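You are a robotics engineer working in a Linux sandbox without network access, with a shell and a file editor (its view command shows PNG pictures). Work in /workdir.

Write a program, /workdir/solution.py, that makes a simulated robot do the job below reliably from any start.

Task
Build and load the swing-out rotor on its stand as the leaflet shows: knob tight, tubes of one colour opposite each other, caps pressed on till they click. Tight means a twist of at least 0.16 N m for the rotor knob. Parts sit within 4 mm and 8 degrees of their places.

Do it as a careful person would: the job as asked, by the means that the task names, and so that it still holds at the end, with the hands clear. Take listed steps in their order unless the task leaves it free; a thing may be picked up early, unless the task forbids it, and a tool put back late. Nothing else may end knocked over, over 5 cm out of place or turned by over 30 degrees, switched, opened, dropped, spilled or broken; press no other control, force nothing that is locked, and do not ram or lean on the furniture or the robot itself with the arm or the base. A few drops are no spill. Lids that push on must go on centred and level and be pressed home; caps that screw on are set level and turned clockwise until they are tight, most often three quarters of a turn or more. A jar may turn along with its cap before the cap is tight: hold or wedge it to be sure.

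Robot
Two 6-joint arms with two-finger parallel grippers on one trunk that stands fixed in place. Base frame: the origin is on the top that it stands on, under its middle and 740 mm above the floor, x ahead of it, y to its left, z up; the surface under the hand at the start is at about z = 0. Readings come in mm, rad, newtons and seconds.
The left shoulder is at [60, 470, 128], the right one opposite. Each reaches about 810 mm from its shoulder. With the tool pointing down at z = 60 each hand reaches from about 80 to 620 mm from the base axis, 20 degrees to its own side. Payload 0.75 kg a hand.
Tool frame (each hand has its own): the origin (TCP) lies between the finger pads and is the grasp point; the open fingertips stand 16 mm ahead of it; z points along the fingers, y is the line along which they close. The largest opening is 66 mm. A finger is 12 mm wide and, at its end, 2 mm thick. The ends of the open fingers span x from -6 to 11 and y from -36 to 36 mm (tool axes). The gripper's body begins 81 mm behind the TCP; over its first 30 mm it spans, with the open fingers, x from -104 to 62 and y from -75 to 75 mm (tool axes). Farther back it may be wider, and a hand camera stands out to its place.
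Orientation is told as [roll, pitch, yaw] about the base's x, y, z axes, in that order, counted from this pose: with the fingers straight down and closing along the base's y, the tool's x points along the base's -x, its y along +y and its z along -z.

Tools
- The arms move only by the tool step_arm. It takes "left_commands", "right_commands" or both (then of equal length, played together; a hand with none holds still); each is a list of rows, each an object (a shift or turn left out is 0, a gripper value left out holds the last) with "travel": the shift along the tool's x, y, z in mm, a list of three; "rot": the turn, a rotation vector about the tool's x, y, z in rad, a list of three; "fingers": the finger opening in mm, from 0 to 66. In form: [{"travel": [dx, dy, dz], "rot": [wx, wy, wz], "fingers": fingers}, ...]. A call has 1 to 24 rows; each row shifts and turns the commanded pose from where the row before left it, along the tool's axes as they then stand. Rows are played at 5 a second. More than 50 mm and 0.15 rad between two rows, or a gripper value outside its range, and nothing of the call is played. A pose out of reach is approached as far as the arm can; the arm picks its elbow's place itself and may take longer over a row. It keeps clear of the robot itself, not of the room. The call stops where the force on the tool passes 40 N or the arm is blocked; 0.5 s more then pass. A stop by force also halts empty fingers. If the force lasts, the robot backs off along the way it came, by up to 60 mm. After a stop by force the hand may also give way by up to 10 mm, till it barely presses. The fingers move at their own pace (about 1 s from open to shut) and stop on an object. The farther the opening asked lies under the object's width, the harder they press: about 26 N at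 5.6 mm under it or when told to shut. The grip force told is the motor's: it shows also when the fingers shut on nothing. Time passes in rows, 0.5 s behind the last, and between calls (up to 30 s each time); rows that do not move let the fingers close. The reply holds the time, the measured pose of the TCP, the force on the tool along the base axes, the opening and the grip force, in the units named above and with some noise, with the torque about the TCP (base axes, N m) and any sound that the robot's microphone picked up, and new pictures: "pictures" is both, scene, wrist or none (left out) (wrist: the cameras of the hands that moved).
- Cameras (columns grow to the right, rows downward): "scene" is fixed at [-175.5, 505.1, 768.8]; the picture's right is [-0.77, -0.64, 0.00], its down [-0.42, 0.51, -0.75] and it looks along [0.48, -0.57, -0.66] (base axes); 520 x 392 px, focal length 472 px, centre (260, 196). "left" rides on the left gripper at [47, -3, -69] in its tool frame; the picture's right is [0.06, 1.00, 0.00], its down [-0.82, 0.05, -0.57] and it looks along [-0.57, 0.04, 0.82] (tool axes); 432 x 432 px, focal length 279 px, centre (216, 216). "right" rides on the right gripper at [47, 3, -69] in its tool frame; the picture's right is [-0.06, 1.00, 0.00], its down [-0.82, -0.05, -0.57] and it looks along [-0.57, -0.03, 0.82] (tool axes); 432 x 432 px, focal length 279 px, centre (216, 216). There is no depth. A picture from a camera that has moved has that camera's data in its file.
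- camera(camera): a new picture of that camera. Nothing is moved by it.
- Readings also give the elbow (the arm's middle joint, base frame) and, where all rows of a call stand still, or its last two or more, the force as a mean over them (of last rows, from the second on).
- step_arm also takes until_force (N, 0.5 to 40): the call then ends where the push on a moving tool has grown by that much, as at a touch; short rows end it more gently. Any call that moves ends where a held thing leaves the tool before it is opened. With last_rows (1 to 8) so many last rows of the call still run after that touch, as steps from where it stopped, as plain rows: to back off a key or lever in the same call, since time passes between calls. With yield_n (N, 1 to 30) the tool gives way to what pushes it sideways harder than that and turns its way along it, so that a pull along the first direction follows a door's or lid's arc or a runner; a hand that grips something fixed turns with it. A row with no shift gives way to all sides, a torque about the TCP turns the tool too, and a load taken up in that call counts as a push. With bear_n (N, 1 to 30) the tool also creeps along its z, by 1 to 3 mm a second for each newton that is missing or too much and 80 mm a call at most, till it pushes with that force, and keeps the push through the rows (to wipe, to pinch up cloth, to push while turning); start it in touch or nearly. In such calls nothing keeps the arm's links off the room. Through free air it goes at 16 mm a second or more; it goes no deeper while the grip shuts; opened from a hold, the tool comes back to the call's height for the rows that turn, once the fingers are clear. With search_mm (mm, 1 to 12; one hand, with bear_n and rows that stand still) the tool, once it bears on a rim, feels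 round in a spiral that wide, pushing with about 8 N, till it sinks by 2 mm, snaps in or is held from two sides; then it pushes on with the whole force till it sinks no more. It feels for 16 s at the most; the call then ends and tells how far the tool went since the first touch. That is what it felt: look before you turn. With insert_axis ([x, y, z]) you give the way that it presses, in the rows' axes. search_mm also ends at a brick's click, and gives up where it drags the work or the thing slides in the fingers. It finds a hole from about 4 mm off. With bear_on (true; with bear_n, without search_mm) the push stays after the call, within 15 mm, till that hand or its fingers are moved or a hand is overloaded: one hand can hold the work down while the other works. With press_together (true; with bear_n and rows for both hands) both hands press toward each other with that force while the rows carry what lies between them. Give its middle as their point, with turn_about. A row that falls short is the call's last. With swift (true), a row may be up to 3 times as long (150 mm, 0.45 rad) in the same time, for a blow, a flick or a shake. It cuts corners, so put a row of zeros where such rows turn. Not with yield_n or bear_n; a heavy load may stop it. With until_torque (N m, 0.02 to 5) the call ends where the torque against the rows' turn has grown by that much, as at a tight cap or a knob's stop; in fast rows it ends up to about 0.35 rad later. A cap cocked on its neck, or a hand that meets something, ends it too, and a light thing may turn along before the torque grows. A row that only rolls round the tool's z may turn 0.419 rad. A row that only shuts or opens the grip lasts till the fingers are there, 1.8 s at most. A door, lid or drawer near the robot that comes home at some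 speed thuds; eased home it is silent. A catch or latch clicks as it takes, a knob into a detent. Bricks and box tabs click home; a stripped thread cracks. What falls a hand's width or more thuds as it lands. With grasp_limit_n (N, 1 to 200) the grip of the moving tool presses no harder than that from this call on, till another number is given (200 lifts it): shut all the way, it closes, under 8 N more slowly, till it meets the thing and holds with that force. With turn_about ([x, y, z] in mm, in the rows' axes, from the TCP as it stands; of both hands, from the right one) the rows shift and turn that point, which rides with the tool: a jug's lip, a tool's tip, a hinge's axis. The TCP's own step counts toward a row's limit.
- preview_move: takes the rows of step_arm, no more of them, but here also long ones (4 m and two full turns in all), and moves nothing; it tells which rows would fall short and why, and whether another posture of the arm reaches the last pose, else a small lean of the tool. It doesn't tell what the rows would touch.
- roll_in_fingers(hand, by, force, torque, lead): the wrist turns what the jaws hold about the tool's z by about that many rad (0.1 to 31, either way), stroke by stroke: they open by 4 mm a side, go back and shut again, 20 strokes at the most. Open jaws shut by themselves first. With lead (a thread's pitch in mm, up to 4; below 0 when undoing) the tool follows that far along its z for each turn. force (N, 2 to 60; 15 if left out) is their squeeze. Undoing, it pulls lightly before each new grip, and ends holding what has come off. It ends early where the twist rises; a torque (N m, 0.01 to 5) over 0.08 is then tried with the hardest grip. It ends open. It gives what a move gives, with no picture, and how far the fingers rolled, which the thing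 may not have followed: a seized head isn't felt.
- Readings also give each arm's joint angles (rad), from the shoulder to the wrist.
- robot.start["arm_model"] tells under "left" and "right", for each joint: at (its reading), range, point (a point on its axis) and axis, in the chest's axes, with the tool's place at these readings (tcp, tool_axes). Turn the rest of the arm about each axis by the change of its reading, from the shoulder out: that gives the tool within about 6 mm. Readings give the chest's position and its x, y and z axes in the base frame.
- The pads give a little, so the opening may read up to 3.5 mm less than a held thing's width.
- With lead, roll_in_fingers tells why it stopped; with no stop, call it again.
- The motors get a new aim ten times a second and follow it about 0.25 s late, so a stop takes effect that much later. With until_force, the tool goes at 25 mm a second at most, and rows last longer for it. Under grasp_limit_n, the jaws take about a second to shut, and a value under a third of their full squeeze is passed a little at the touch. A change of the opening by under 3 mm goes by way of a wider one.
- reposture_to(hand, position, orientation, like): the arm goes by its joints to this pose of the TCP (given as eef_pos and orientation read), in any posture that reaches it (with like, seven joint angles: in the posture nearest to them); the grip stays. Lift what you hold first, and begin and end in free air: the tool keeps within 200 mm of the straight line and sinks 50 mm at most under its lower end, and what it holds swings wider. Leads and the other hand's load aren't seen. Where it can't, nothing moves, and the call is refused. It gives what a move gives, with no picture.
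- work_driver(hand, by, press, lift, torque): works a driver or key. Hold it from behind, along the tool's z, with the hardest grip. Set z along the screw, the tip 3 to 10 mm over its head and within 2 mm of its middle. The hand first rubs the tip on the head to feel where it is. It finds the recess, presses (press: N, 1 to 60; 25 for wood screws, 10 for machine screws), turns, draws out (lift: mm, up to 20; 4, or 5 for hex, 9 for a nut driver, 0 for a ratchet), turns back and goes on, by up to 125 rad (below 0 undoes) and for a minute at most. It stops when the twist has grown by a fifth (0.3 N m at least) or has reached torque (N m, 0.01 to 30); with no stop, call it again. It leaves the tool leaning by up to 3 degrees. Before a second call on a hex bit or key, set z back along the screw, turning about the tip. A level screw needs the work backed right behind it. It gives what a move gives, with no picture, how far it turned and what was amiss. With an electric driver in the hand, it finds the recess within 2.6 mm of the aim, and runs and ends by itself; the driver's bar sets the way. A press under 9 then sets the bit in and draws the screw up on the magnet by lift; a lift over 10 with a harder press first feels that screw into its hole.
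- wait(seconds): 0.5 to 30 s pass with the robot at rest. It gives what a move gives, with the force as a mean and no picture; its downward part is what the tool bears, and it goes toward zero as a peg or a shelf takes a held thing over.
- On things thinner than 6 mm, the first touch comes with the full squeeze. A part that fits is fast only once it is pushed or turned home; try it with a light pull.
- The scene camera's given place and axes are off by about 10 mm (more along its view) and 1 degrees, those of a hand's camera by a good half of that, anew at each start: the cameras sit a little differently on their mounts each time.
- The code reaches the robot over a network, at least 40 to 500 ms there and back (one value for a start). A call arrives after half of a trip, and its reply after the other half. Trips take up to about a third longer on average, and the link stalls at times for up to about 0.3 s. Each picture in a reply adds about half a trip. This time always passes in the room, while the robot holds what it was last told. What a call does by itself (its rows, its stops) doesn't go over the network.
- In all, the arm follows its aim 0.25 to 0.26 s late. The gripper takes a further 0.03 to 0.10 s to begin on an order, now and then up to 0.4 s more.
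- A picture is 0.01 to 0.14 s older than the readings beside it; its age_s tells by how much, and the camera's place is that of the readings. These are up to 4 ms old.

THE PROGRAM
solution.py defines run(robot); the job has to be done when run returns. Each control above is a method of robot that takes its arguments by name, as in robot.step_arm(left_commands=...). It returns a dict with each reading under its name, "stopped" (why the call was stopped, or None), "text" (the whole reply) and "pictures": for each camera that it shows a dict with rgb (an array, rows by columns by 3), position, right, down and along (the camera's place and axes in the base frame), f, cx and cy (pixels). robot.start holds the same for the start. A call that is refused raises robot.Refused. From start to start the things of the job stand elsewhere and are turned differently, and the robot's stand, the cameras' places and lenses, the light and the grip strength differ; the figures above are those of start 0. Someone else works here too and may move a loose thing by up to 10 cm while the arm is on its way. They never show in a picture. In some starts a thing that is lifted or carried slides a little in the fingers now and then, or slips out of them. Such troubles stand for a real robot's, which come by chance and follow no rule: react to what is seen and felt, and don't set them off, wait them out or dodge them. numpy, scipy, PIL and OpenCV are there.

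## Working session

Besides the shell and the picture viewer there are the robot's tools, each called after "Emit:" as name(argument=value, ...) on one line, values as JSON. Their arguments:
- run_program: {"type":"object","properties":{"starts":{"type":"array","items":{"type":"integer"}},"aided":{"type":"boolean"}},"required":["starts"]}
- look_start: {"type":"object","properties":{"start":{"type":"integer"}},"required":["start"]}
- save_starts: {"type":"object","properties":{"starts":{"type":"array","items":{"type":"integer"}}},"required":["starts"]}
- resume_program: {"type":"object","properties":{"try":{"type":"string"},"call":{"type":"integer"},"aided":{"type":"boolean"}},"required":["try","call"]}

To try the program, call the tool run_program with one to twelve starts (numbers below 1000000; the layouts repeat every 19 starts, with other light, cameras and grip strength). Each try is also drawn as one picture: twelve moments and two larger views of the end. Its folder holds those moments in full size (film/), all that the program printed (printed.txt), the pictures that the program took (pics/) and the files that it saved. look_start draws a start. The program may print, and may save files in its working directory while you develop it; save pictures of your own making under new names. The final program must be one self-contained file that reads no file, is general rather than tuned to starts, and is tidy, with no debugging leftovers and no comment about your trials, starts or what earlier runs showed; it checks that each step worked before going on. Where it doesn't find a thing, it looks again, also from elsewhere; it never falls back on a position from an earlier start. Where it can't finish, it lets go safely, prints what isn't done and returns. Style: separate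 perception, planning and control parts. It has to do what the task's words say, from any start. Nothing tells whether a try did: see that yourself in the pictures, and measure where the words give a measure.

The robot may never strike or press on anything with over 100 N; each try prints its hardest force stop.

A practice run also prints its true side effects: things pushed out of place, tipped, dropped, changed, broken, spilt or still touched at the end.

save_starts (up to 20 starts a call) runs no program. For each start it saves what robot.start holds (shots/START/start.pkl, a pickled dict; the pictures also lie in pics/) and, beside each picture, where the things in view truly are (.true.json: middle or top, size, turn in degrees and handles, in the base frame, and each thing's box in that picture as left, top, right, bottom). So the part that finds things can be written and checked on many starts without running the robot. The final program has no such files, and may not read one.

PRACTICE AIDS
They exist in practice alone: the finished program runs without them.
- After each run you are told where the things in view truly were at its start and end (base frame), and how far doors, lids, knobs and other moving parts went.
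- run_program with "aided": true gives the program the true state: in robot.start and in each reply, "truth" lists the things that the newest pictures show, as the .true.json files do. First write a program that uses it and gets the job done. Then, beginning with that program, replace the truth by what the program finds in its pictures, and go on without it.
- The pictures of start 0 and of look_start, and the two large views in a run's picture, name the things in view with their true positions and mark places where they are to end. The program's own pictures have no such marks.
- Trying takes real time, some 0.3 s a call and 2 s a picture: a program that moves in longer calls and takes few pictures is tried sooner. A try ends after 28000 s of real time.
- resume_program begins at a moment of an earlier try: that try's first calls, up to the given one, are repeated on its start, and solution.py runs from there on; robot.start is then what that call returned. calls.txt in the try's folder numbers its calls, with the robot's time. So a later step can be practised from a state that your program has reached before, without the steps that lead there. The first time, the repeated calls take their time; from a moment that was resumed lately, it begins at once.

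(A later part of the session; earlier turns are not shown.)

View /workdir/v/scenes_a.jpg

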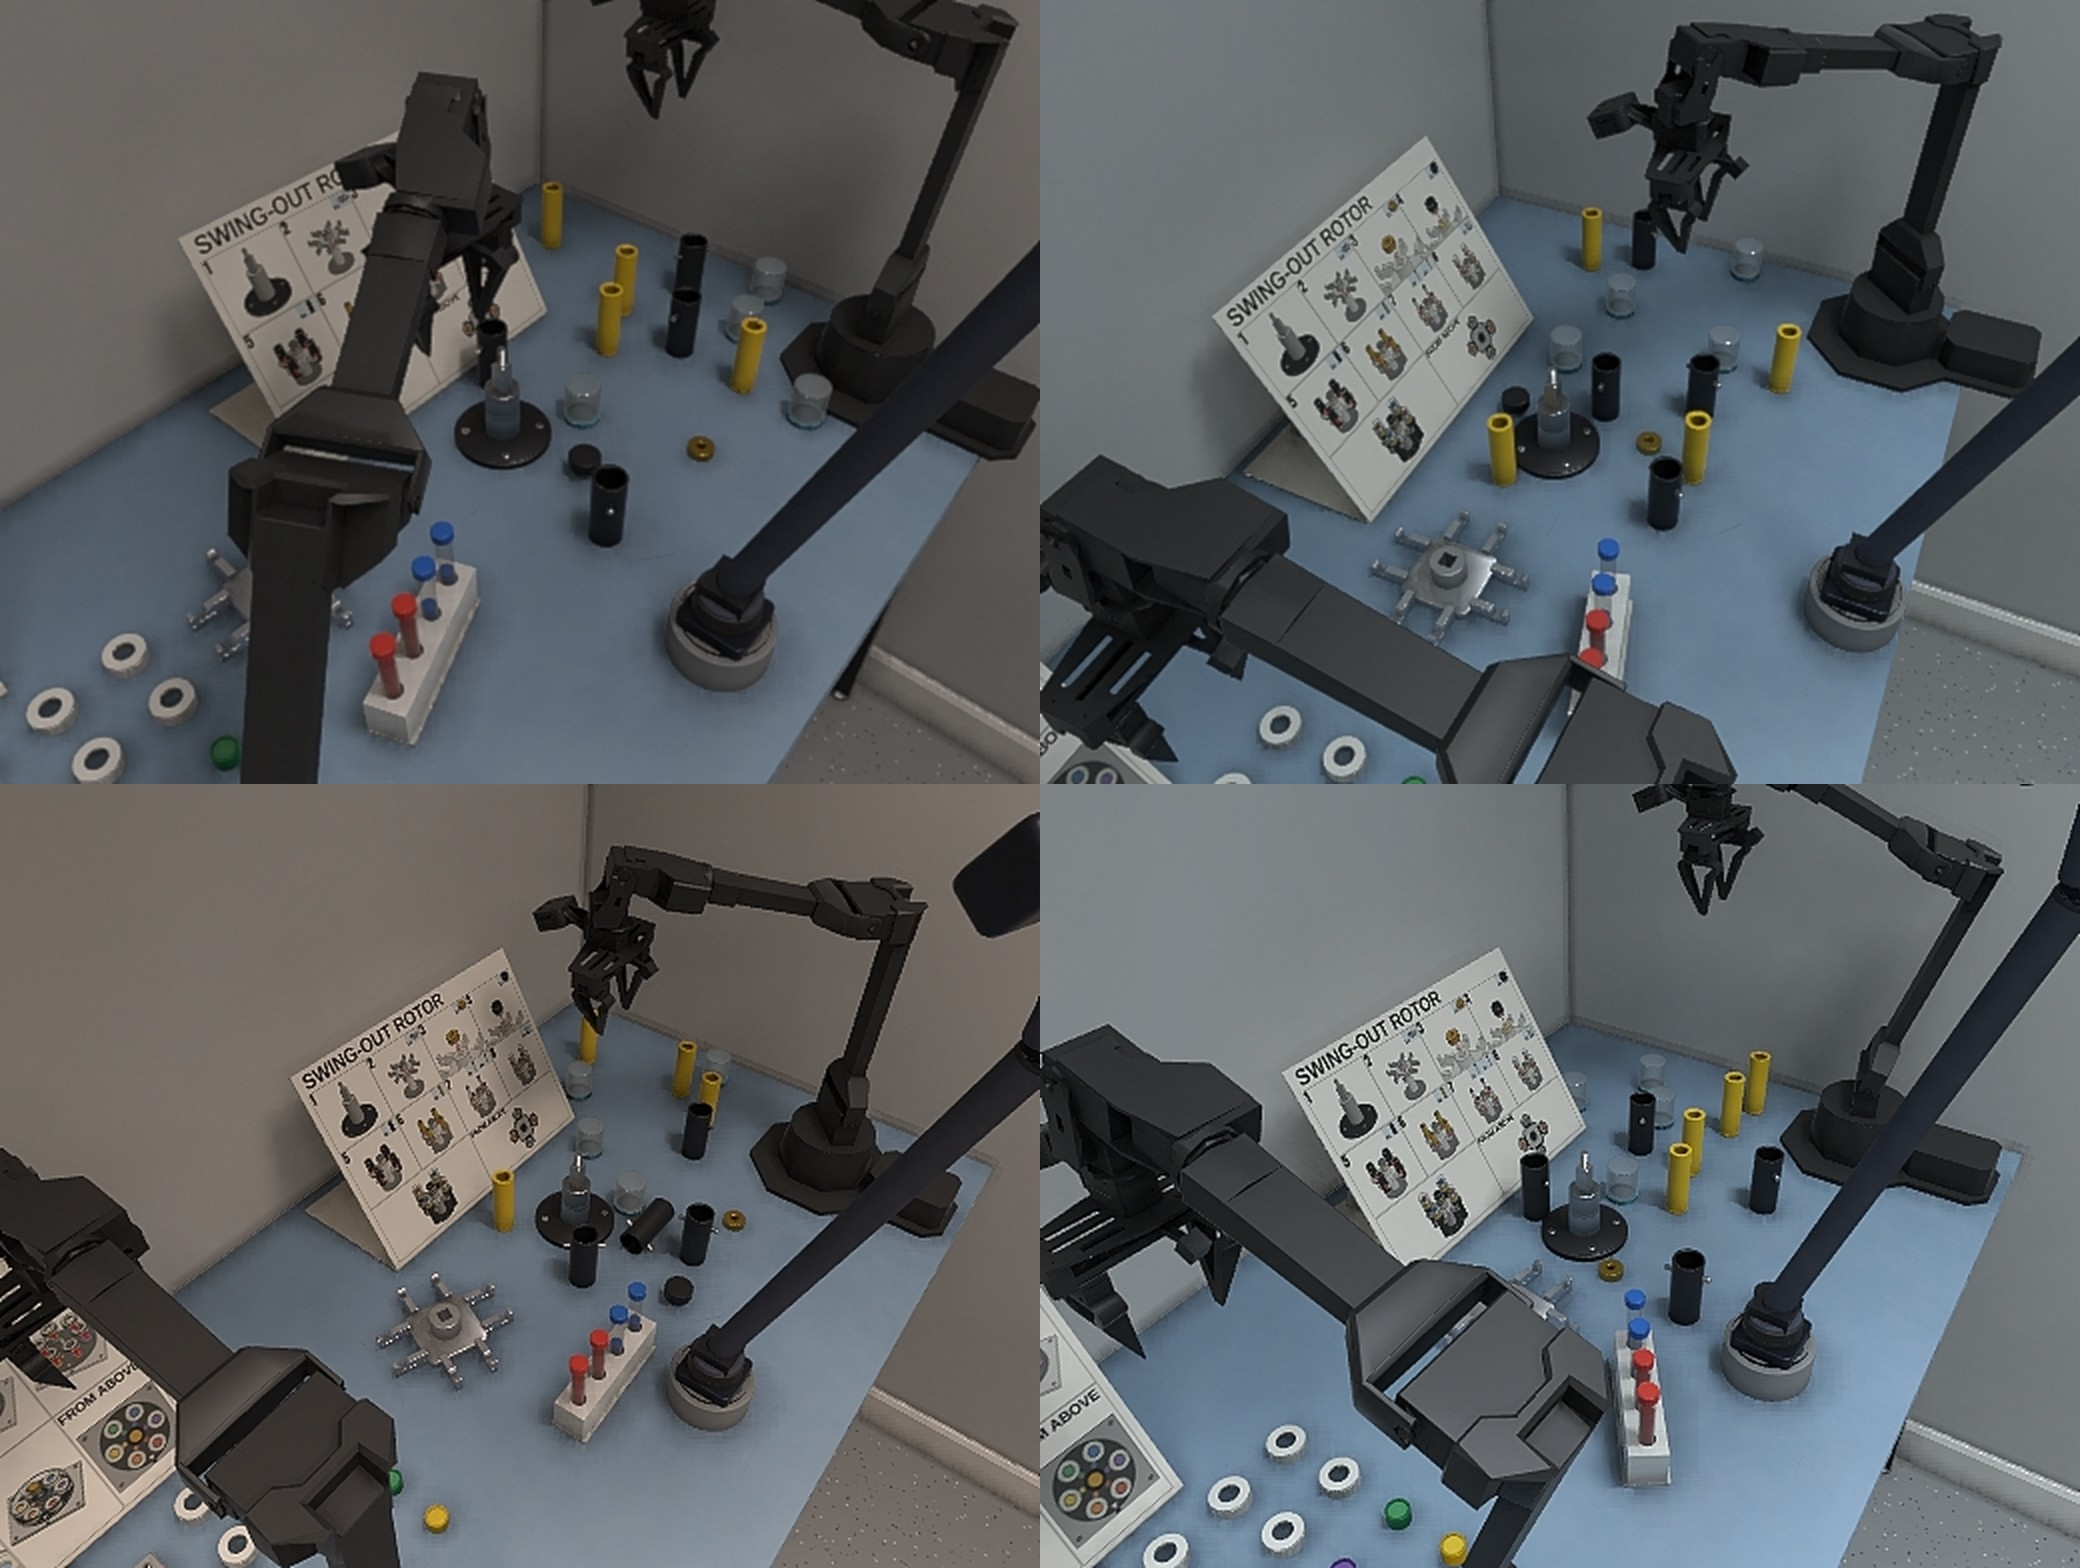

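View /workdir/v/scenes_b.jpg

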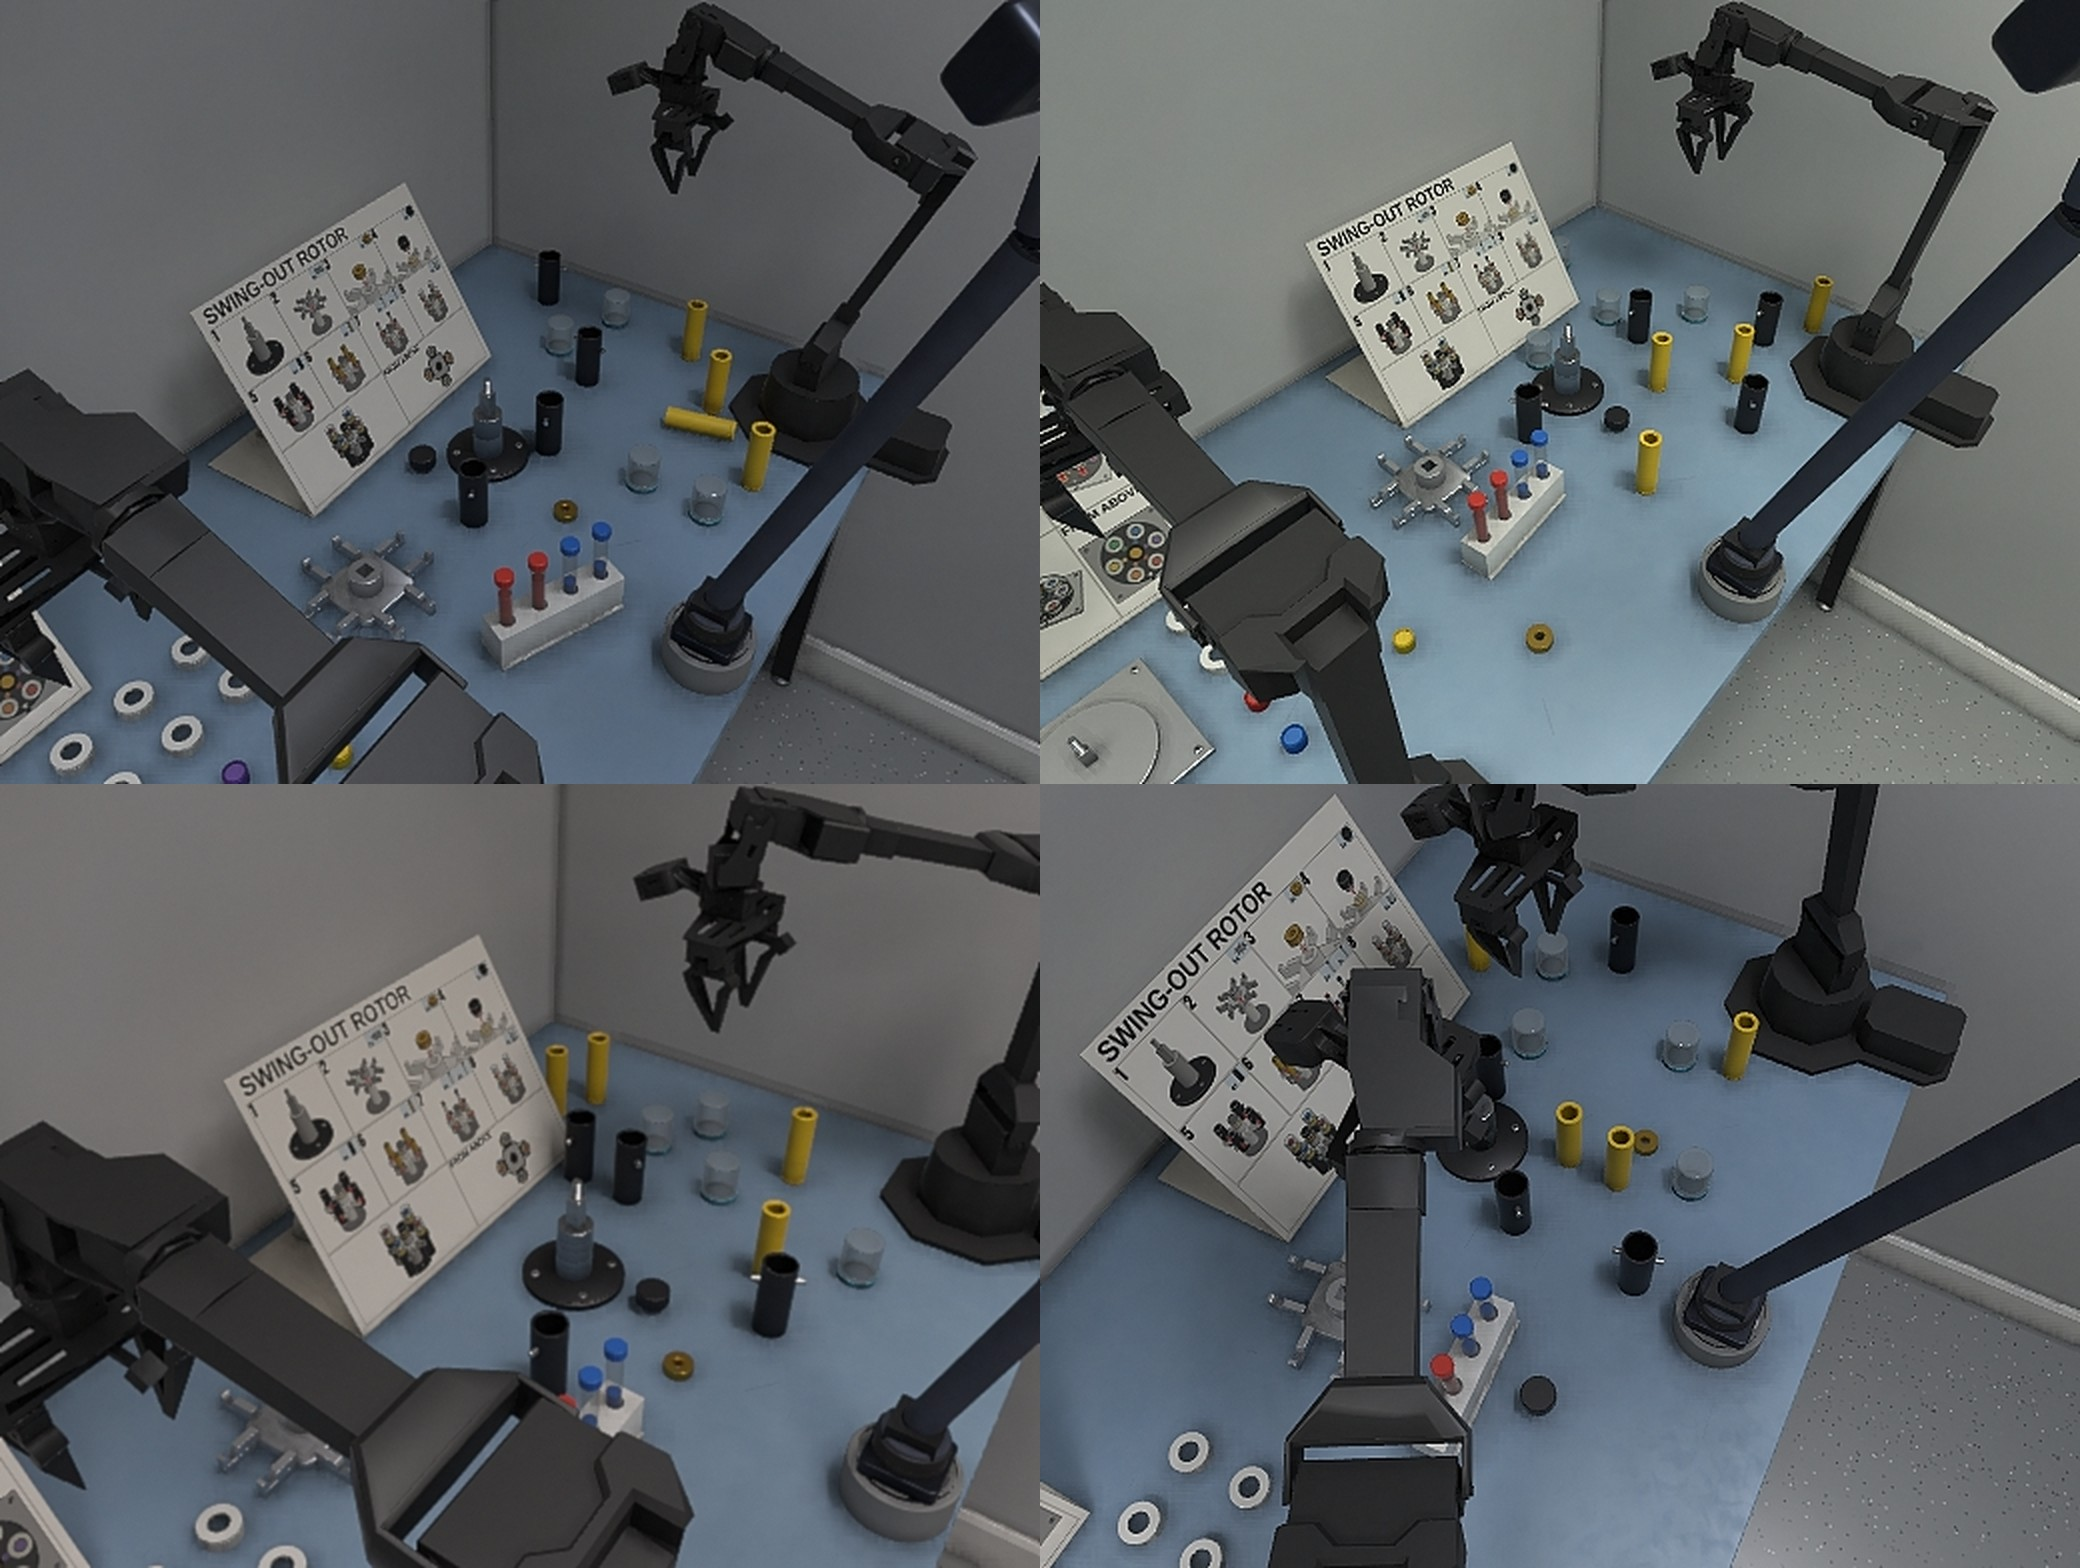

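```bash
cd /workdir; cat > /tmp/c.py <<'E'
import pickle,numpy as np
def bp(st,u,v,z=0):
    c=pickle.load(open(f'shots/{st}/start.pkl','rb'))['pictures']['scene']
    d=np.array(c['along'])+np.array(c['right'])*(u-c['cx'])/c['f']+np.array(c['down'])*(v-c['cy'])/c['f']
    p=np.array(c['position']); return (p+d*(z-p[2])/d[2]).round()
print('stand2',bp(2,(1556-1040)/2,443/2,8),'leaf',bp(2,(1368-1040)/2,522/2),bp(2,(1533-1040)/2,318/2),bp(2,(1245-1040)/2,475/2),'corner',bp(2,(1502-1040)/2,197/2))
print('stand0',bp(0,503/2,432/2,8), bp(0,547/2,315/2),'corner',bp(0,541/2,185/2))
print('stand4',bp(4,575/2,(1217-784)/2,8), bp(4,395/2,(1270-784)/2),bp(4,575/2,(1118-784)/2),'corner',bp(4,587/2,(1010-784)/2))
print('stand8',bp(8,(1585-1040)/2,(1231-784)/2,8))
print('stand9',bp(9,488/2,452/2,8),bp(9,310/2,517/2),bp(9,491/2,357/2),'corner',bp(9,494/2,245/2))
print('stand12',bp(12,(1567-1040)/2,388/2,8))
print('stand17',bp(17,574/2,(1272-784)/2,8),bp(17,365/2,(1335-784)/2),'corner',bp(17,555/2,(1022-784)/2))
for z in (150,200,250,300): print(z,bp(2,(1213-1040)/2,316/2,z),bp(2,(1425-1040)/2,137/2,z))
E
python3 /tmp/c.py; python3 -c "
import cv2,scipy,numpy;print(cv2.__version__,scipy.__version__,numpy.__version__)"; pip list 2>/dev/null | head -50; which gcc g++ cc
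```

```text
stand2 [ 393. -109.    8.] leaf [538.  98.   0.] [ 541. -332.   -0.] [718. 103.   0.] corner [ 745. -609.    0.]
stand0 [342. -86.   8.] [ 449. -303.    0.] corner [ 674. -570.    0.]
stand4 [ 286. -119.    8.] [426. 106.   0.] [ 417. -304.    0.] corner [ 580. -573.    0.]
stand8 [ 277. -118.    8.]
stand9 [ 388. -124.    8.] [511.  97.   0.] [ 518. -316.    0.] corner [ 717. -610.    0.]
stand12 [ 406. -129.    8.]
stand17 [396. -60.   8.] [525. 136.  -0.] corner [ 727. -529.    0.]
150 [806.   5. 150.] [ 816. -498.  150.]
200 [752.  50. 200.] [ 761. -420.  200.]
250 [698.  94. 250.] [ 706. -341.  250.]
300 [643. 138. 300.] [ 651. -262.  300.]
4.12.0 1.16.1 2.3.5which: no gcc in (/usr/local/sbin:/usr/local/bin:/usr/sbin:/usr/bin:/sbin:/bin)
which: no g++ in (/usr/local/sbin:/usr/local/bin:/usr/sbin:/usr/bin:/sbin:/bin)
which: no cc in (/usr/local/sbin:/usr/local/bin:/usr/sbin:/usr/bin:/sbin:/bin)
```

```bash
cd /workdir; mkdir -p exp; cat > exp/base.py <<'E'
import numpy as np, pickle, time, os
from scipy.spatial.transform import Rotation as Rot
R0=np.diag([-1.,1.,-1.])
def rpy2R(o): return Rot.from_euler('xyz',o).as_matrix()@R0
LOG=[]
def save():
    pickle.dump(LOG,open('log.pkl','wb'))
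class Arm:
    def __init__(s,robot,side):
        s.r=robot;s.side=side;s.upd(robot.start);s.cp=s.p.copy();s.cR=s.R.copy()
    def upd(s,o):
        s.o=o;s.p=np.array(o[s.side+'_eef_pos']);s.R=rpy2R(o[s.side+'_orientation']);s.q=np.array(o[s.side+'_joint angles']);s.f=np.array(o[s.side+'_force']);s.w=o[s.side+'_gripper_width']
    def step(s,rows,tag='',**kw):
        t=time.time()
        o=s.r.step_arm(**{s.side+'_commands':rows},**kw);s.upd(o)
        LOG.append(dict(tag=tag,side=s.side,o=dict(o),cp=s.cp.copy(),cR=s.cR.copy()))
        print(tag,'t',o['clock'],'cmd',s.cp.round(1),'err',(s.p-s.cp).round(1),np.degrees(Rot.from_matrix(s.R@s.cR.T).as_rotvec()).round(2),'F',s.f,'w',s.w,o['stopped'],'real %.1f'%(time.time()-t))
        return o
    def go(s,p,rpy=None,fingers=None,v=40,hold=0,tag='',**kw):
        p=np.array(p,float);R=s.cR if rpy is None else (rpy2R(np.radians(rpy)) if np.ndim(rpy)==1 else rpy)
        w=Rot.from_matrix(s.cR.T@R).as_rotvec();d=p-s.cp
        n=int(max(1,np.ceil(np.linalg.norm(d)/v),np.ceil(np.linalg.norm(w)/0.14)))
        rows=[];Rk=s.cR
        for k in range(n):
            row={'travel':(Rk.T@d/n).tolist(),'rot':(w/n).tolist()}
            if fingers is not None: row['fingers']=fingers
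            rows.append(row);Rk=Rk@Rot.from_rotvec(w/n).as_matrix()
        rows+=[{'travel':[0,0,0]}]*hold
        s.cp=p;s.cR=R
        while len(rows)>24:
            s.step(rows[:24],'part');rows=rows[24:]
        return s.step(rows,tag,**kw)
E
cat > exp/e1.py <<'E'
def run(robot):
    print(os.getcwd(), os.cpu_count(), [a for a in dir(robot) if not a.startswith('_')])
    a=Arm(robot,'right')
    o=a.go([400,-120,290],[0,0,0],tag='leaf',pictures='wrist',hold=2)
    print(o['text']);print({k:v for k,v in o.items() if k not in('text','pictures','truth')}); print({k:v for k,v in o['pictures']['right'].items() if k!='rgb'})
    for y in (-270,-170,-70,30):
        a.go([560,y,215],[0,-10,0],tag='leafclose',pictures='wrist',hold=2)
    for y in (0,-120,-240):
        a.go([520,y,165],[0,0,0],tag='leafclose2',pictures='wrist',hold=2)
    a.go([393,-109,220],[0,0,0],tag='stand',pictures='both',hold=2)
    a.go([370,-109,170],[0,0,0],tag='stand',pictures='wrist',hold=2)
    a.go([375,-125,170],[0,0,45],tag='stand',pictures='wrist',hold=2)
    a.go([393,-130,170],[0,0,90],tag='stand',pictures='both',hold=2)
    a.go([393,100,180],[0,0,60],tag='rotor',pictures='both',hold=2)
    a.go([393,110,110],[0,0,60],tag='rotor',pictures='both',hold=2)
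    a.go([393,100,200],[0,0,60])
    a.go([400,-380,200],[0,0,0],tag='cap',pictures='wrist',hold=2)
    a.go([410,-380,100],[0,0,0],tag='cap',pictures='wrist',hold=2)
    for ax in range(3):
        for sg in (1,-1):
            for k in range(6):
                p=a.cp.copy();p[ax]+=sg*1.5
                a.go(p,tag='small')
    a.go([410,-380,200],[0,0,0],fingers=0,hold=5,tag='shut',pictures='wrist')
    a.go([410,-380,200],[0,0,0],fingers=30,hold=5,tag='30',pictures='wrist')
    save()
E
cat exp/base.py exp/e1.py > solution.py
```

```text
(no output)
```

Emit:
run_program(starts=[2], aided=true)

```text
start 2: the program ran to its end; ended at 68 s after 55 calls; force stops 1, the hardest at 44 N; side effects: none; picture: runs/003_start2/film.png
truly, at the start (base frame, mm): rotor middle [413.0, 145.0, 19.0], turned -89.0 degrees; brass collar middle [288.0, -139.0, 6.0], turned -64.0 degrees; rotor bucket middle [230.0, -35.0, 45.0], turned 60.0 degrees; tube adapter middle [169.0, -313.0, 50.0], turned 90.0 degrees; red sample tube middle [200.0, 236.0, 65.0], turned -74.0 degrees; rotor bucket middle [362.0, -171.0, 45.0], turned 9.0 degrees; tube adapter middle [221.0, -113.0, 50.0], turned 51.0 degrees; blue sample tube middle [224.0, 155.0, 65.0], turned -74.0 degrees; rotor bucket middle [249.0, -221.0, 45.0], turned -113.0 degrees; tube adapter middle [429.0, -14.0, 50.0], turned 117.0 degrees; red sample tube middle [212.0, 195.0, 65.0], turned -74.0 degrees; rotor bucket middle [440.0, -500.0, 45.0], turned -122.0 degrees; tube adapter middle [512.0, -461.0, 50.0], turned -132.0 degrees; blue sample tube middle [235.0, 114.0, 65.0], turned -74.0 degrees; rotor knob middle [471.0, -127.0, 14.0], turned 99.0 degrees; bucket cap middle [428.0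, -380.0, 28.0], turned 26.0 degrees
truly, at the end (base frame, mm): rotor middle [413.0, 145.0, 19.0], turned -89.0 degrees; brass collar middle [288.0, -139.0, 6.0], turned -64.0 degrees; rotor bucket middle [230.0, -35.0, 45.0], turned 60.0 degrees; tube adapter middle [169.0, -313.0, 50.0], turned 90.0 degrees; red sample tube middle [200.0, 236.0, 65.0], turned -74.0 degrees; rotor bucket middle [362.0, -171.0, 45.0], turned 9.0 degrees; tube adapter middle [221.0, -113.0, 50.0], turned 51.0 degrees; blue sample tube middle [224.0, 155.0, 65.0], turned -74.0 degrees; rotor bucket middle [249.0, -221.0, 45.0], turned -113.0 degrees; tube adapter middle [429.0, -14.0, 50.0], turned 117.0 degrees; red sample tube middle [212.0, 195.0, 65.0], turned -74.0 degrees; rotor bucket middle [440.0, -500.0, 45.0], turned -122.0 degrees; tube adapter middle [512.0, -461.0, 50.0], turned -132.0 degrees; blue sample tube middle [235.0, 114.0, 65.0], turned -74.0 degrees; rotor knob middle [471.0, -127.0, 14.0], turned 99.0 degrees; bucket cap middle [428.0, -380.0, 28.0], turned 26.0 degrees
.1] [3.85 0.82 8.92] F [ 4.7 -1.3 -0.3] w 65.9 None real 0.2
small t 48.7 cmd [ 410.  -372.5  100. ] err [  -6.  -132.9   -6.1] [3.85 0.82 8.97] F [ 2.7 -0.2 -0.6] w 65.9 None real 0.6
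small t 49.6 cmd [ 410. -374.  100.] err [  -6.1 -131.4   -6.1] [3.85 0.82 8.97] F [ 2.1 -0.5 -0.4] w 65.9 None real 0.4
small t 50.5 cmd [ 410.  -375.5  100. ] err [  -6.  -130.9   -5.8] [3.85 0.82 8.92] F [ 0.6  1.  -0.6] w 65.9 None real 0.4
small t 51.3 cmd [ 410. -377.  100.] err [  -6.3 -130.9   -5.9] [3.85 0.82 8.92] F [-0.1  0.1 -1. ] w 65.9 None real 0.4
small t 52.2 cmd [ 410.  -378.5  100. ] err [  -6.5 -130.1   -5.9] [3.85 0.82 8.92] F [-0.4  0.9 -1.1] w 65.9 None real 0.4
small t 53.1 cmd [ 410. -380.  100.] err [  -6.8 -129.8   -5.7] [3.95 0.94 8.86] F [-3.3  1.3 -1.9] w 65.9 None real 0.4
small t 53.9 cmd [ 410.  -380.   101.5] err [  -7.6 -130.6   -6.6] [4.05 1.12 8.85] F [-2.3  1.  -1.7] w 65.9 None real 0.6
small t 54.8 cmd [ 410. -380.  103.] err [  -7.6 -130.8   -7.7] [4.05 1.23 8.84] F [-3.   1.7 -2.1] w 65.9 None real 0.4
small t 55.7 cmd [ 410.  -380.   104.5] err [  -8.3 -130.8   -8.7] [4.09 1.41 8.84] F [-1.2  1.2 -2.2] w 65.9 None real 0.4
small t 56.5 cmd [ 410. -380.  106.] err [  -7.8 -131.2   -9. ] [4.09 1.41 8.84] F [-1.9  0.5 -3. ] w 65.9 None real 0.3
small t 57.4 cmd [ 410.  -380.   107.5] err [  -8.  -131.3  -10. ] [4.08 1.52 8.83] F [-1.3  1.  -2.6] w 65.9 None real 0.4
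small t 58.3 cmd [ 410. -380.  109.] err [  -7.7 -131.6  -10.3] [4.07 1.64 8.83] F [-0.7 -0.1 -3.5] w 65.9 None real 0.4
small t 59.2 cmd [ 410.  -380.   107.5] err [  -7.6 -131.6   -8.4] [4.08 1.53 8.89] F [-0.9 -0.2 -2.8] w 65.9 None real 0.4
small t 60.0 cmd [ 410. -380.  106.] err [  -6.1 -131.6   -6.9] [4.   1.12 8.85] F [ 2.   0.3 -0.8] w 65.9 None real 0.3
small t 60.9 cmd [ 410.  -380.   104.5] err [  -5.5 -131.8   -5.4] [3.95 1.   8.85] F [ 1.6 -0.3 -0.2] w 65.9 None real 0.2
small t 61.8 cmd [ 410. -380.  103.] err [  -4.6 -132.    -3.8] [3.97 0.71 8.86] F [1.9 0.  0.5] w 65.9 None real 0.2
small t 62.6 cmd [ 410.  -380.   101.5] err [  -3.5 -132.    -2.3] [3.88 0.42 8.87] F [ 3.  -0.6  0.2] w 65.9 None real 0.3
small t 63.5 cmd [ 410. -380.  100.] err [  -2.4 -132.3   -1.4] [3.68 0.05 8.83] F [ 1.9 -0.3  2. ] w 65.9 None real 0.3
shut t 65.8 cmd [ 410. -380.  200.] err [  -7.  -136.2  -10.8] [4.1  1.31 9.18] F [-0.4  0.2 -2.2] w 0.1 None real 1.2
30 t 68.1 cmd [ 410. -380.  200.] err [  -7.2 -136.6   -9.5] [4.09 1.42 9.12] F [-2.3  0.4 -2.8] w 30.1 None real 0.8
```

```bash
cd /workdir; ls runs/003_start2 runs/003_start2/pics | head -70; head -80 runs/003_start2/printed.txt | cut -c1-600; head -20 runs/003_start2/calls.txt | cut -c1-300
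```

```text
runs/003_start2:
calls.txt
film
film.png
log.pkl
pics
printed.txt
solution.py

runs/003_start2/pics:
000_left.json
000_left.png
000_right.json
000_right.png
000_scene.json
000_scene.png
001_right.json
001_right.png
002_right.json
002_right.png
003_right.json
003_right.png
005_right.json
005_right.png
006_right.json
006_right.png
007_right.json
007_right.png
008_right.json
008_right.png
010_right.json
010_right.png
011_right.json
011_right.png
011_scene.json
011_scene.png
012_right.json
012_right.png
013_right.json
013_right.png
014_right.json
014_right.png
014_scene.json
014_scene.png
015_right.json
015_right.png
015_scene.json
015_scene.png
016_right.json
016_right.png
016_scene.json
016_scene.png
018_right.json
018_right.png
019_right.json
019_right.png
063_right.json
063_right.png
064_right.json
064_right.png
/workdir/runs/003_start2 2 ['Refused', 'start']
leaf t 2.0 cmd [ 400. -120.  290.] err [-4.1  3.  -3.2] [-0.06 -0.    0.11] F [ 0.  -0.1 -0.9] w 65.9 None real 0.9
clock: 2.0
left_eef_pos: [396.3, 469.0, 280.9]
left_orientation: [0.002, 0.019, -0.003]
left_force: [0.2, -0.7, 0.6]
left_mean force: [0.57, 0.05, 0.44]
left_torque: [-0.01, 0.01, -0.04]
left_gripper_width: 65.9
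left_finger_force: 0.0
left_joint angles: [0.003, -0.051, 0.0, 1.454, -0.002, 1.758, 0.0]
left_elbow: [101.8, 470.1, 433.0]
right_eef_pos: [395.9, -117.0, 286.8]
right_orientation: [-0.001, 0.0, 0.002]
right_force: [0.0, -0.1, -0.9]
right_mean force: [-2.1, -2.13, -1.58]
right_torque: [-0.03, 0.06, -0.07]
right_gripper_width: 65.9
right_finger_force: 0.0
right_joint angles: [0.81, 0.695, 0.0, 0.288, 0.0, 2.161, 0.808]
right_elbow: [227.0, -299.7, 321.4]
right joints allow a turn about the tool's z of: [2.094, -3.84]
chest position: [-0.0, -0.0, 127.9]
chest axes: [[1.0, 0.0, 0.0], [0.0, 1.0, 0.0], [0.0, 0.0, 1.0]]
{'stopped': None, 'clock': 2.0, 'left_eef_pos': [396.3, 469.0, 280.9], 'left_orientation': [0.002, 0.019, -0.003], 'left_force': [0.2, -0.7, 0.6], 'left_mean force': [0.57, 0.05, 0.44], 'left_torque': [-0.01, 0.01, -0.04], 'left_gripper_width': 65.9, 'left_finger_force': 0.0, 'left_joint angles': [0.003, -0.051, 0.0, 1.454, -0.002, 1.758, 0.0], 'left_elbow': [101.8, 470.1, 433.0], 'right_eef_pos': [395.9, -117.0, 286.8], 'right_orientation': [-0.001, 0.0, 0.002], 'right_force': [0.0, -0.1, -0.9], 'right_mean force': [-2.1, -2.13, -1.58], 'right_torque': [-0.03, 0.06, -0.07], 'right_gripper_wid
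{'position': array([ 348.9, -114.2,  355.4]), 'right': array([ 0.0593,  0.9983, -0.0013]), 'down': array([ 0.8174, -0.0478,  0.574 ]), 'along': array([ 0.5729, -0.0351, -0.8189]), 'f': 279.4, 'cx': 216.0, 'cy': 216.0, 'age_s': 0.036}
leafclose t 4.3 cmd [ 560. -270.  215.] err [-2.   2.3 -2.2] [ 0.28  0.77 -0.18] F [-9.2 -3.2 -3.6] w 65.9 None real 0.9
leafclose t 5.8 cmd [ 560. -170.  215.] err [ -1.6 -34.1  -3.7] [0.11 0.72 0.53] F [-3.4 -2.6 -0.4] w 65.9 None real 0.7
leafclose t 6.8 cmd [560. -70. 215.] err [  -1.4 -132.4   -3.2] [0.23 0.49 0.21] F [-1.6 -1.   0.8] w 65.9 None real 0.5
leafclose t 7.7 cmd [560.  30. 215.] err [  -0.4 -229.5   -5.8] [0.39 0.32 0.3 ] F [ 0.9 -0.5 -0.6] w 65.9 None real 0.5
leafclose2 t 9.4 cmd [520.   0. 165.] err [  -1.5 -224.8  -15.2] [-0.17  1.2   0.  ] F [10.7  6.2  2. ] w 65.9 None real 0.7
leafclose2 t 11.2 cmd [ 520. -120.  165.] err [   0.3 -227.8  -11.3] [ 0.4   1.09 -0.23] F [7.7 2.8 0.9] w 65.9 None real 0.8
leafclose2 t 12.9 cmd [ 520. -240.  165.] err [  -2.  -227.2  -13.5] [ 0.92  1.2  -0.18] F [ 8.8 -0.2  1.4] w 65.9 None real 0.9
stand t 15.1 cmd [ 393. -109.  220.] err [ 2.0e-01 -2.3e+02 -8.3e+00] [0.57 0.52 0.17] F [5.1 1.8 1.2] w 65.9 None real 1.0
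stand t 16.7 cmd [ 370. -109.  170.] err [   0.7 -229.1   -7.9] [0.46 0.52 0.11] F [5.1 1.4 1.8] w 65.9 None real 0.6
stand t 19.1 cmd [ 375. -125.  170.] err [  -2.5 -228.3   -7.6] [0.4  0.57 0.03] F [ 2.   1.  -0.8] w 65.9 None real 1.1
stand t 21.4 cmd [ 393. -130.  170.] err [  -4.6 -231.    -6.4] [0.52 0.52 0.13] F [-5.4 -0.9 -1.1] w 65.9 None real 1.1
rotor t 23.9 cmd [393. 100. 180.] err [  -4.4 -231.7   -4.2] [-0.13  0.34  0.33] F [-5.2 -5.5 -2. ] w 65.9 None real 1.5
rotor t 25.5 cmd [393. 110. 110.] err [  -0.6 -229.9    1.6] [ 0.35 -0.2   0.16] F [-0.5  0.7  1.4] w 65.9 None real 0.9
 t 27.0 cmd [393. 100. 200.] err [  -3.7 -229.5  -14.6] [-1.03  1.19  0.1 ] F [ 0.1  0.4 -3.2] w 65.9 None real 0.6
cap t 30.3 cmd [ 400. -380.  200.] err [  -2.1 -139.    -4. ] [3.98 0.59 8.7 ] F [4.4 0.1 2.9] w 65.9 stopped in row 14 (right hand): the force on the tool passed its limit at 44 N (the readings are from after the stop); the commanded pose is now the measured one real 1.2
cap t 32.1 cmd [ 410. -380.  100.] err [  -3.5 -134.3   -1.1] [ 3.63 -0.13  8.72] F [ 0.4 -1.   1.4] w 65.9 None real 1.1
small t 33.0 cmd [ 411.5 -380.   100. ] err [  -5.3 -133.8   -2.4] [3.73 0.12 8.83] F [-2.   0.1  0.8] w 65.9 None real 0.5
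small t 33.9 cmd [ 413. -380.  100.] err [  -7.1 -132.6   -4.4] [3.76 0.47 8.93] F [-3.5 -0.1 -0.1] w 65.9 None real 0.3
small t 34.8 cmd [ 414.5 -380.   100. ] err [  -8.3 -132.7   -4.7] [3.86 0.7  8.86] F [-5.2 -0.1 -0.5] w 65.9 None real 0.3
small t 35.6 cmd [ 416. -380.  100.] err [  -8.3 -132.5   -4.9] [3.86 0.71 8.98] F [-4.   0.6  0.4] w 65.9 None real 0.2
small t 36.5 cmd [ 417.5 -380.   100. ] err [  -8.3 -132.2   -4.3] [3.86 0.71 8.98] F [-4.7  0.  -0.9] w 65.9 None real 0.3
small t 37.4 cmd [ 419. -380.  100.] err [  -7.6 -132.1   -3.7] [3.86 0.71 8.98] F [-5.2  0.2 -1.1] w 65.9 None real 0.2
small t 38.3 cmd [ 417.5 -380.   100. ] err [  -6.  -132.1   -3.6] [3.87 0.59 8.98] F [-2.6  0.9 -0.5] w 65.9 None real 0.5
small t 39.1 cmd [ 416. -380.  100.] err [  -4.4 -132.1   -3.6] [3.87 0.59 8.98] F [0.7 0.  0.5] w 65.9 None real 0.2
small t 40.0 cmd [ 414.5 -380.   100. ] err [  -3.5 -132.3   -4.2] [3.86 0.71 8.98] F [ 4.3 -0.6  0.6] w 65.9 None real 0.2
small t 40.9 cmd [ 413. -380.  100.] err [  -3.6 -131.9   -6. ] [3.85 0.82 8.86] F [ 5.1 -1.2  1.3] w 65.9 None real 0.3
small t 41.7 cmd [ 411.5 -380.   100. ] err [  -3.6 -131.6   -6.6] [3.96 0.88 8.86] F [ 6.  -1.1 -0.2] w 65.9 None real 0.3
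small t 42.6 cmd [ 410. -380.  100.] err [  -3.8 -131.9   -6.6] [3.96 0.88 8.86] F [ 5.6  0.5 -0.6] w 65.9 None real 0.3
small t 43.5 cmd [ 410.  -378.5  100. ] err [  -5.2 -132.9   -6.5] [3.96 0.88 8.86] F [ 5.8 -0.4 -1. ] w 65.9 None real 0.5
small t 44.4 cmd [ 410. -377.  100.] err [  -4.8 -133.7   -6.6] [3.96 0.89 8.97] F [ 4.8 -1.4 -1.3] w 65.9 None real 0.4
small t 45.2 cmd [ 410.  -375.5  100. ] err [  -4.9 -133.8   -5.7] [3.84 0.93 8.86] F [ 5.8 -1.7 -0.6] w 65.9 None real 0.4
small t 46.1 cmd [ 410. -374.  100.] err [  -5.2 -134.8   -6. ] [3.95 0.94 8.91] F [ 4.1 -1.   0.3] w 65.9 None real 0.3
small t 47.0 cmd [ 410.  -372.5  100. ] err [  -5.7 -134.2   -6.6] [3.84 0.93 8.97] F [ 5.5 -0.8 -0.3] w 65.9 None real 0.2
small t 47.8 cmd [ 410. -371.  100.] err [  -6.  -134.5   -6.1] [3.85 0.82 8.92] F [ 4.7 -1.3 -0.3] w 65.9 None real 0.2
small t 48.7 cmd [ 410.  -372.5  100. ] err [  -6.  -132.9   -6.1] [3.85 0.82 8.97] F [ 2.7 -0.2 -0.6] w 65.9 None real 0.6
small t 49.6 cmd [ 410. -374.  100.] err [  -6.1 -131.4   -6.1] [3.85 0.82 8.97] F [ 2.1 -0.5 -0.4] w 65.9 None real 0.4
small t 50.5 cmd [ 410.  -375.5  100. ] err [  -6.  -130.9   -5.8] [3.85 0.82 8.92] F [ 0.6  1.  -0.6] w 65.9 None real 0.4
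small t 51.3 cmd [ 410. -377.  100.] err [  -6.3 -130.9   -5.9] [3.85 0.82 8.92] F [-0.1  0.1 -1. ] w 65.9 None real 0.4
small t 52.2 cmd [ 410.  -378.5  100. ] err [  -6.5 -130.1   -5.9] [3.85 0.82 8.92] F [-0.4  0.9 -1.1] w 65.9 None real 0.4
small t 53.1 cmd [ 410. -380.  100.] err [  -6.8 -129.8   -5.7] [3.95 0.94 8.86] F [-3.3  1.3 -1.9] w 65.9 None real 0.4
small t 53.9 cmd [ 410.  -380.   101.5] err [  -7.6 -130.6   -6.6] [4.05 1.12 8.85] F [-2.3  1.  -1.7] w 65.9 None real 0.6
small t 54.8 cmd [ 410. -380.  103.] err [  -7.6 -130.8   -7.7] [4.05 1.23 8.84] F [-3.   1.7 -2.1] w 65.9 None real 0.4
small t 55.7 cmd [ 410.  -380.   104.5] err [  -8.3 -130.8   -8.7] [4.09 1.41 8.84] F [-1.2  1.2 -2.2] w 65.9 None real 0.4
small t 56.5 cmd [ 410. -380.  106.] err [  -7.8 -131.2   -9. ] [4.09 1.41 8.84] F [-1.9  0.5 -3. ] w 65.9 None real 0.3
small t 57.4 cmd [ 410.  -380.   107.5] err [  -8.  -131.3  -10. ] [4.08 1.52 8.83] F [-1.3  1.  -2.6] w 65.9 None real 0.4
small t 58.3 cmd [ 410. -380.  109.] err [  -7.7 -131.6  -10.3] [4.07 1.64 8.83] F [-0.7 -0.1 -3.5] w 65.9 None real 0.4
small t 59.2 cmd [ 410.  -380.   107.5] err [  -7.6 -131.6   -8.4] [4.08 1.53 8.89] F [-0.9 -0.2 -2.8] w 65.9 None real 0.4
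small t 60.0 cmd [ 410. -380.  106.] err [  -6.1 -131.6   -6.9] [4.   1.12 8.85] F [ 2.   0.3 -0.8] w 65.9 None real 0.3
small t 60.9 cmd [ 410.  -380.   104.5] err [  -5.5 -131.8   -5.4] [3.95 1.   8.85] F [ 1.6 -0.3 -0.2] w 65.9 None real 0.2
small t 61.8 cmd [ 410. -380.  103.] err [  -4.6 -132.    -3.8] [3.97 0.71 8.86] F [1.9 0.  0.5] w 65.9 None real 0.2
small t 62.6 cmd [ 410.  -380.   101.5] err [  -3.5 -132.    -2.3] [3.88 0.42 8.87] F [ 3.  -0.6  0.2] w 65.9 None real 0.3
small t 63.5 cmd [ 410. -380.  100.] err [  -2.4 -132.3   -1.4] [3.68 0.05 8.83] F [ 1.9 -0.3  2. ] w 65.9 None real 0.3
shut t 65.8 cmd [ 410. -380.  200.] err [  -7.  -136.2  -10.8] [4.1  1.31 9.18] F [-0.4  0.2 -2.2] w 0.1 None real 1.2
30 t 68.1 cmd [ 410. -380.  200.] err [  -7.2 -136.6   -9.5] [4.09 1.42 9.12] F [-2.3  0.4 -2.8] w 30.1 None real 0.8
1 2.0 s step_arm
2 4.3 s step_arm
3 5.8 s step_arm
4 6.8 s step_arm
5 7.7 s step_arm
6 9.4 s step_arm
7 11.2 s step_arm
8 12.9 s step_arm
9 15.1 s step_arm
10 16.7 s step_arm
11 19.1 s step_arm
12 21.4 s step_arm
13 23.9 s step_arm
14 25.5 s step_arm
15 27.0 s step_arm
16 30.3 s step_arm
17 32.1 s step_arm
18 33.0 s step_arm
19 33.9 s step_arm
20 34.8 s step_arm
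```

View /workdir/runs/003_start2/film.png

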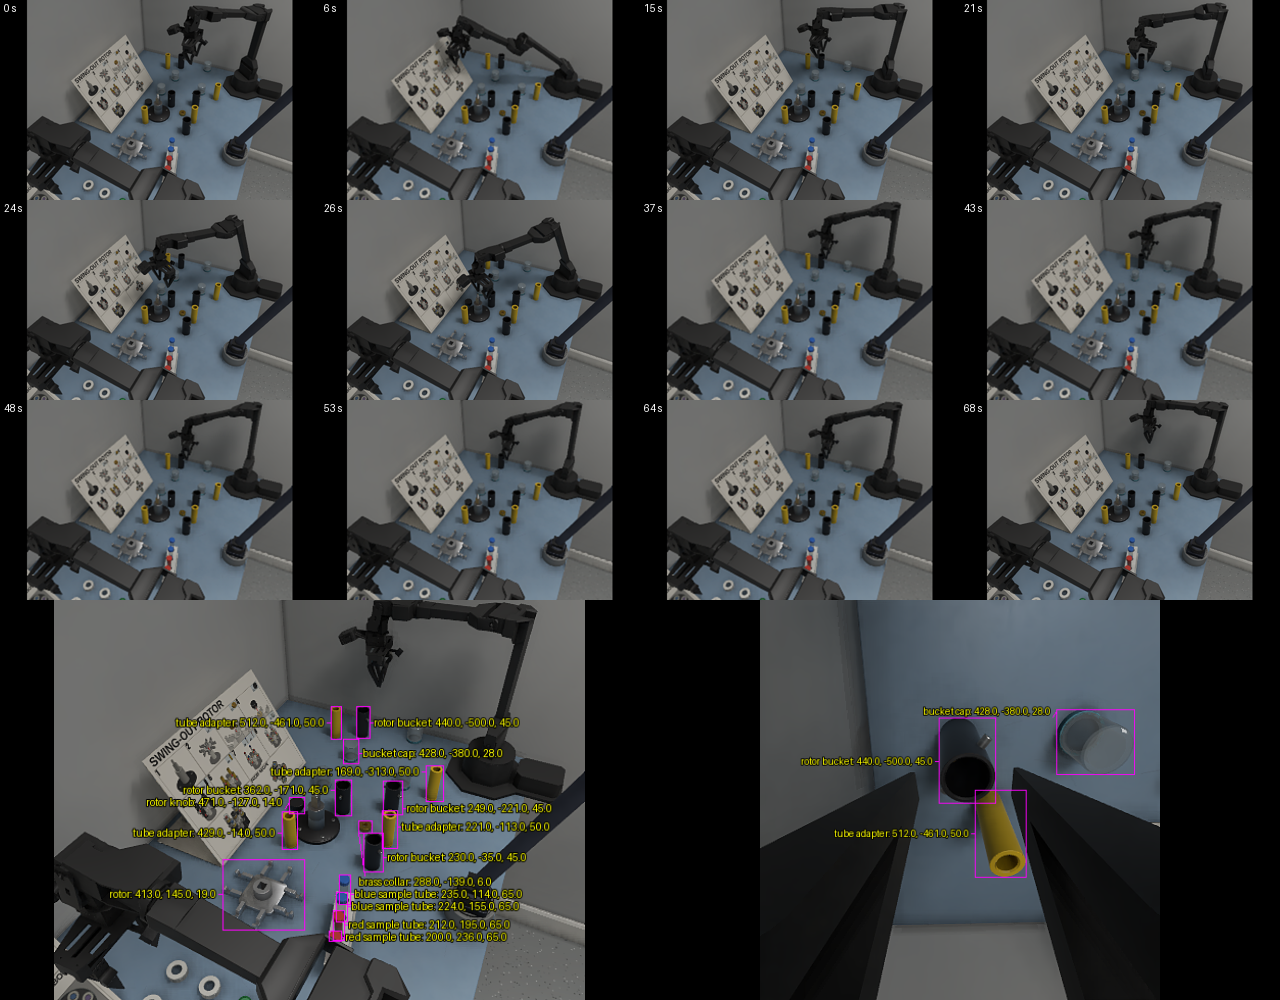

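```bash
cd /workdir; cat > mont.py <<'E'
import sys
from PIL import Image, ImageDraw
def mont(files,out,cols=3,scale=1.5,rot=False):
    ims=[Image.open(f).convert('RGB') if isinstance(f,str) else Image.fromarray(f) for f in files]
    w=int(max(i.width for i in ims)*scale);h=int(max(i.height for i in ims)*scale)
    W=Image.new('RGB',(w*cols,h*((len(ims)+cols-1)//cols)))
    for k,im in enumerate(ims):
        if rot and im.width==im.height: im=im.rotate(180)
        im=im.resize((int(im.width*scale),int(im.height*scale)),Image.LANCZOS)
        ImageDraw.Draw(im).text((3,3),files[k].split('/')[-1] if isinstance(files[k],str) else str(k),fill=(255,255,0))
        W.paste(im,((k%cols)*w,(k//cols)*h))
    W.save(out,quality=92)
if __name__=='__main__':
    mont(sys.argv[5:],sys.argv[1],int(sys.argv[2]),float(sys.argv[3]),int(sys.argv[4]))
E
P=runs/003_start2/pics; python3 mont.py v/m.jpg 2 2 1 $P/001_right.png $P/002_right.png $P/003_right.png $P/007_right.png; python3 -c "
import pickle
L=pickle.load(open('runs/003_start2/log.pkl','rb'))
print([l for l in L[3]['o']['text'].split('\n') if not l.startswith('left')])"
```

```text
['clock: 6.8', 'right_eef_pos: [558.6, -202.4, 211.8]', 'right_orientation: [0.004, -0.166, 0.003]', 'right_force: [-1.6, -1.0, 0.8]', 'right_torque: [-0.02, 0.04, 0.07]', 'right_gripper_width: 65.9', 'right_finger_force: 0.1', 'right_joint angles: [0.52, 0.871, 0.0, 0.241, -0.08, 1.883, 0.483]', 'right_elbow: [291.7, -335.7, 276.8]', 'right hand out of reach, approached as far as the arm can: row 1 (row 1: the arm is stretched; short by 32.0 mm and 0.0 rad)', "right joints allow a turn about the tool's z of: [2.443, -3.491]", 'chest position: [-0.0, -0.0, 127.9]', 'chest axes: [[1.0, 0.0, 0.0], [0.0, 1.0, 0.0], [0.0, 0.0, 1.0]]']
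```

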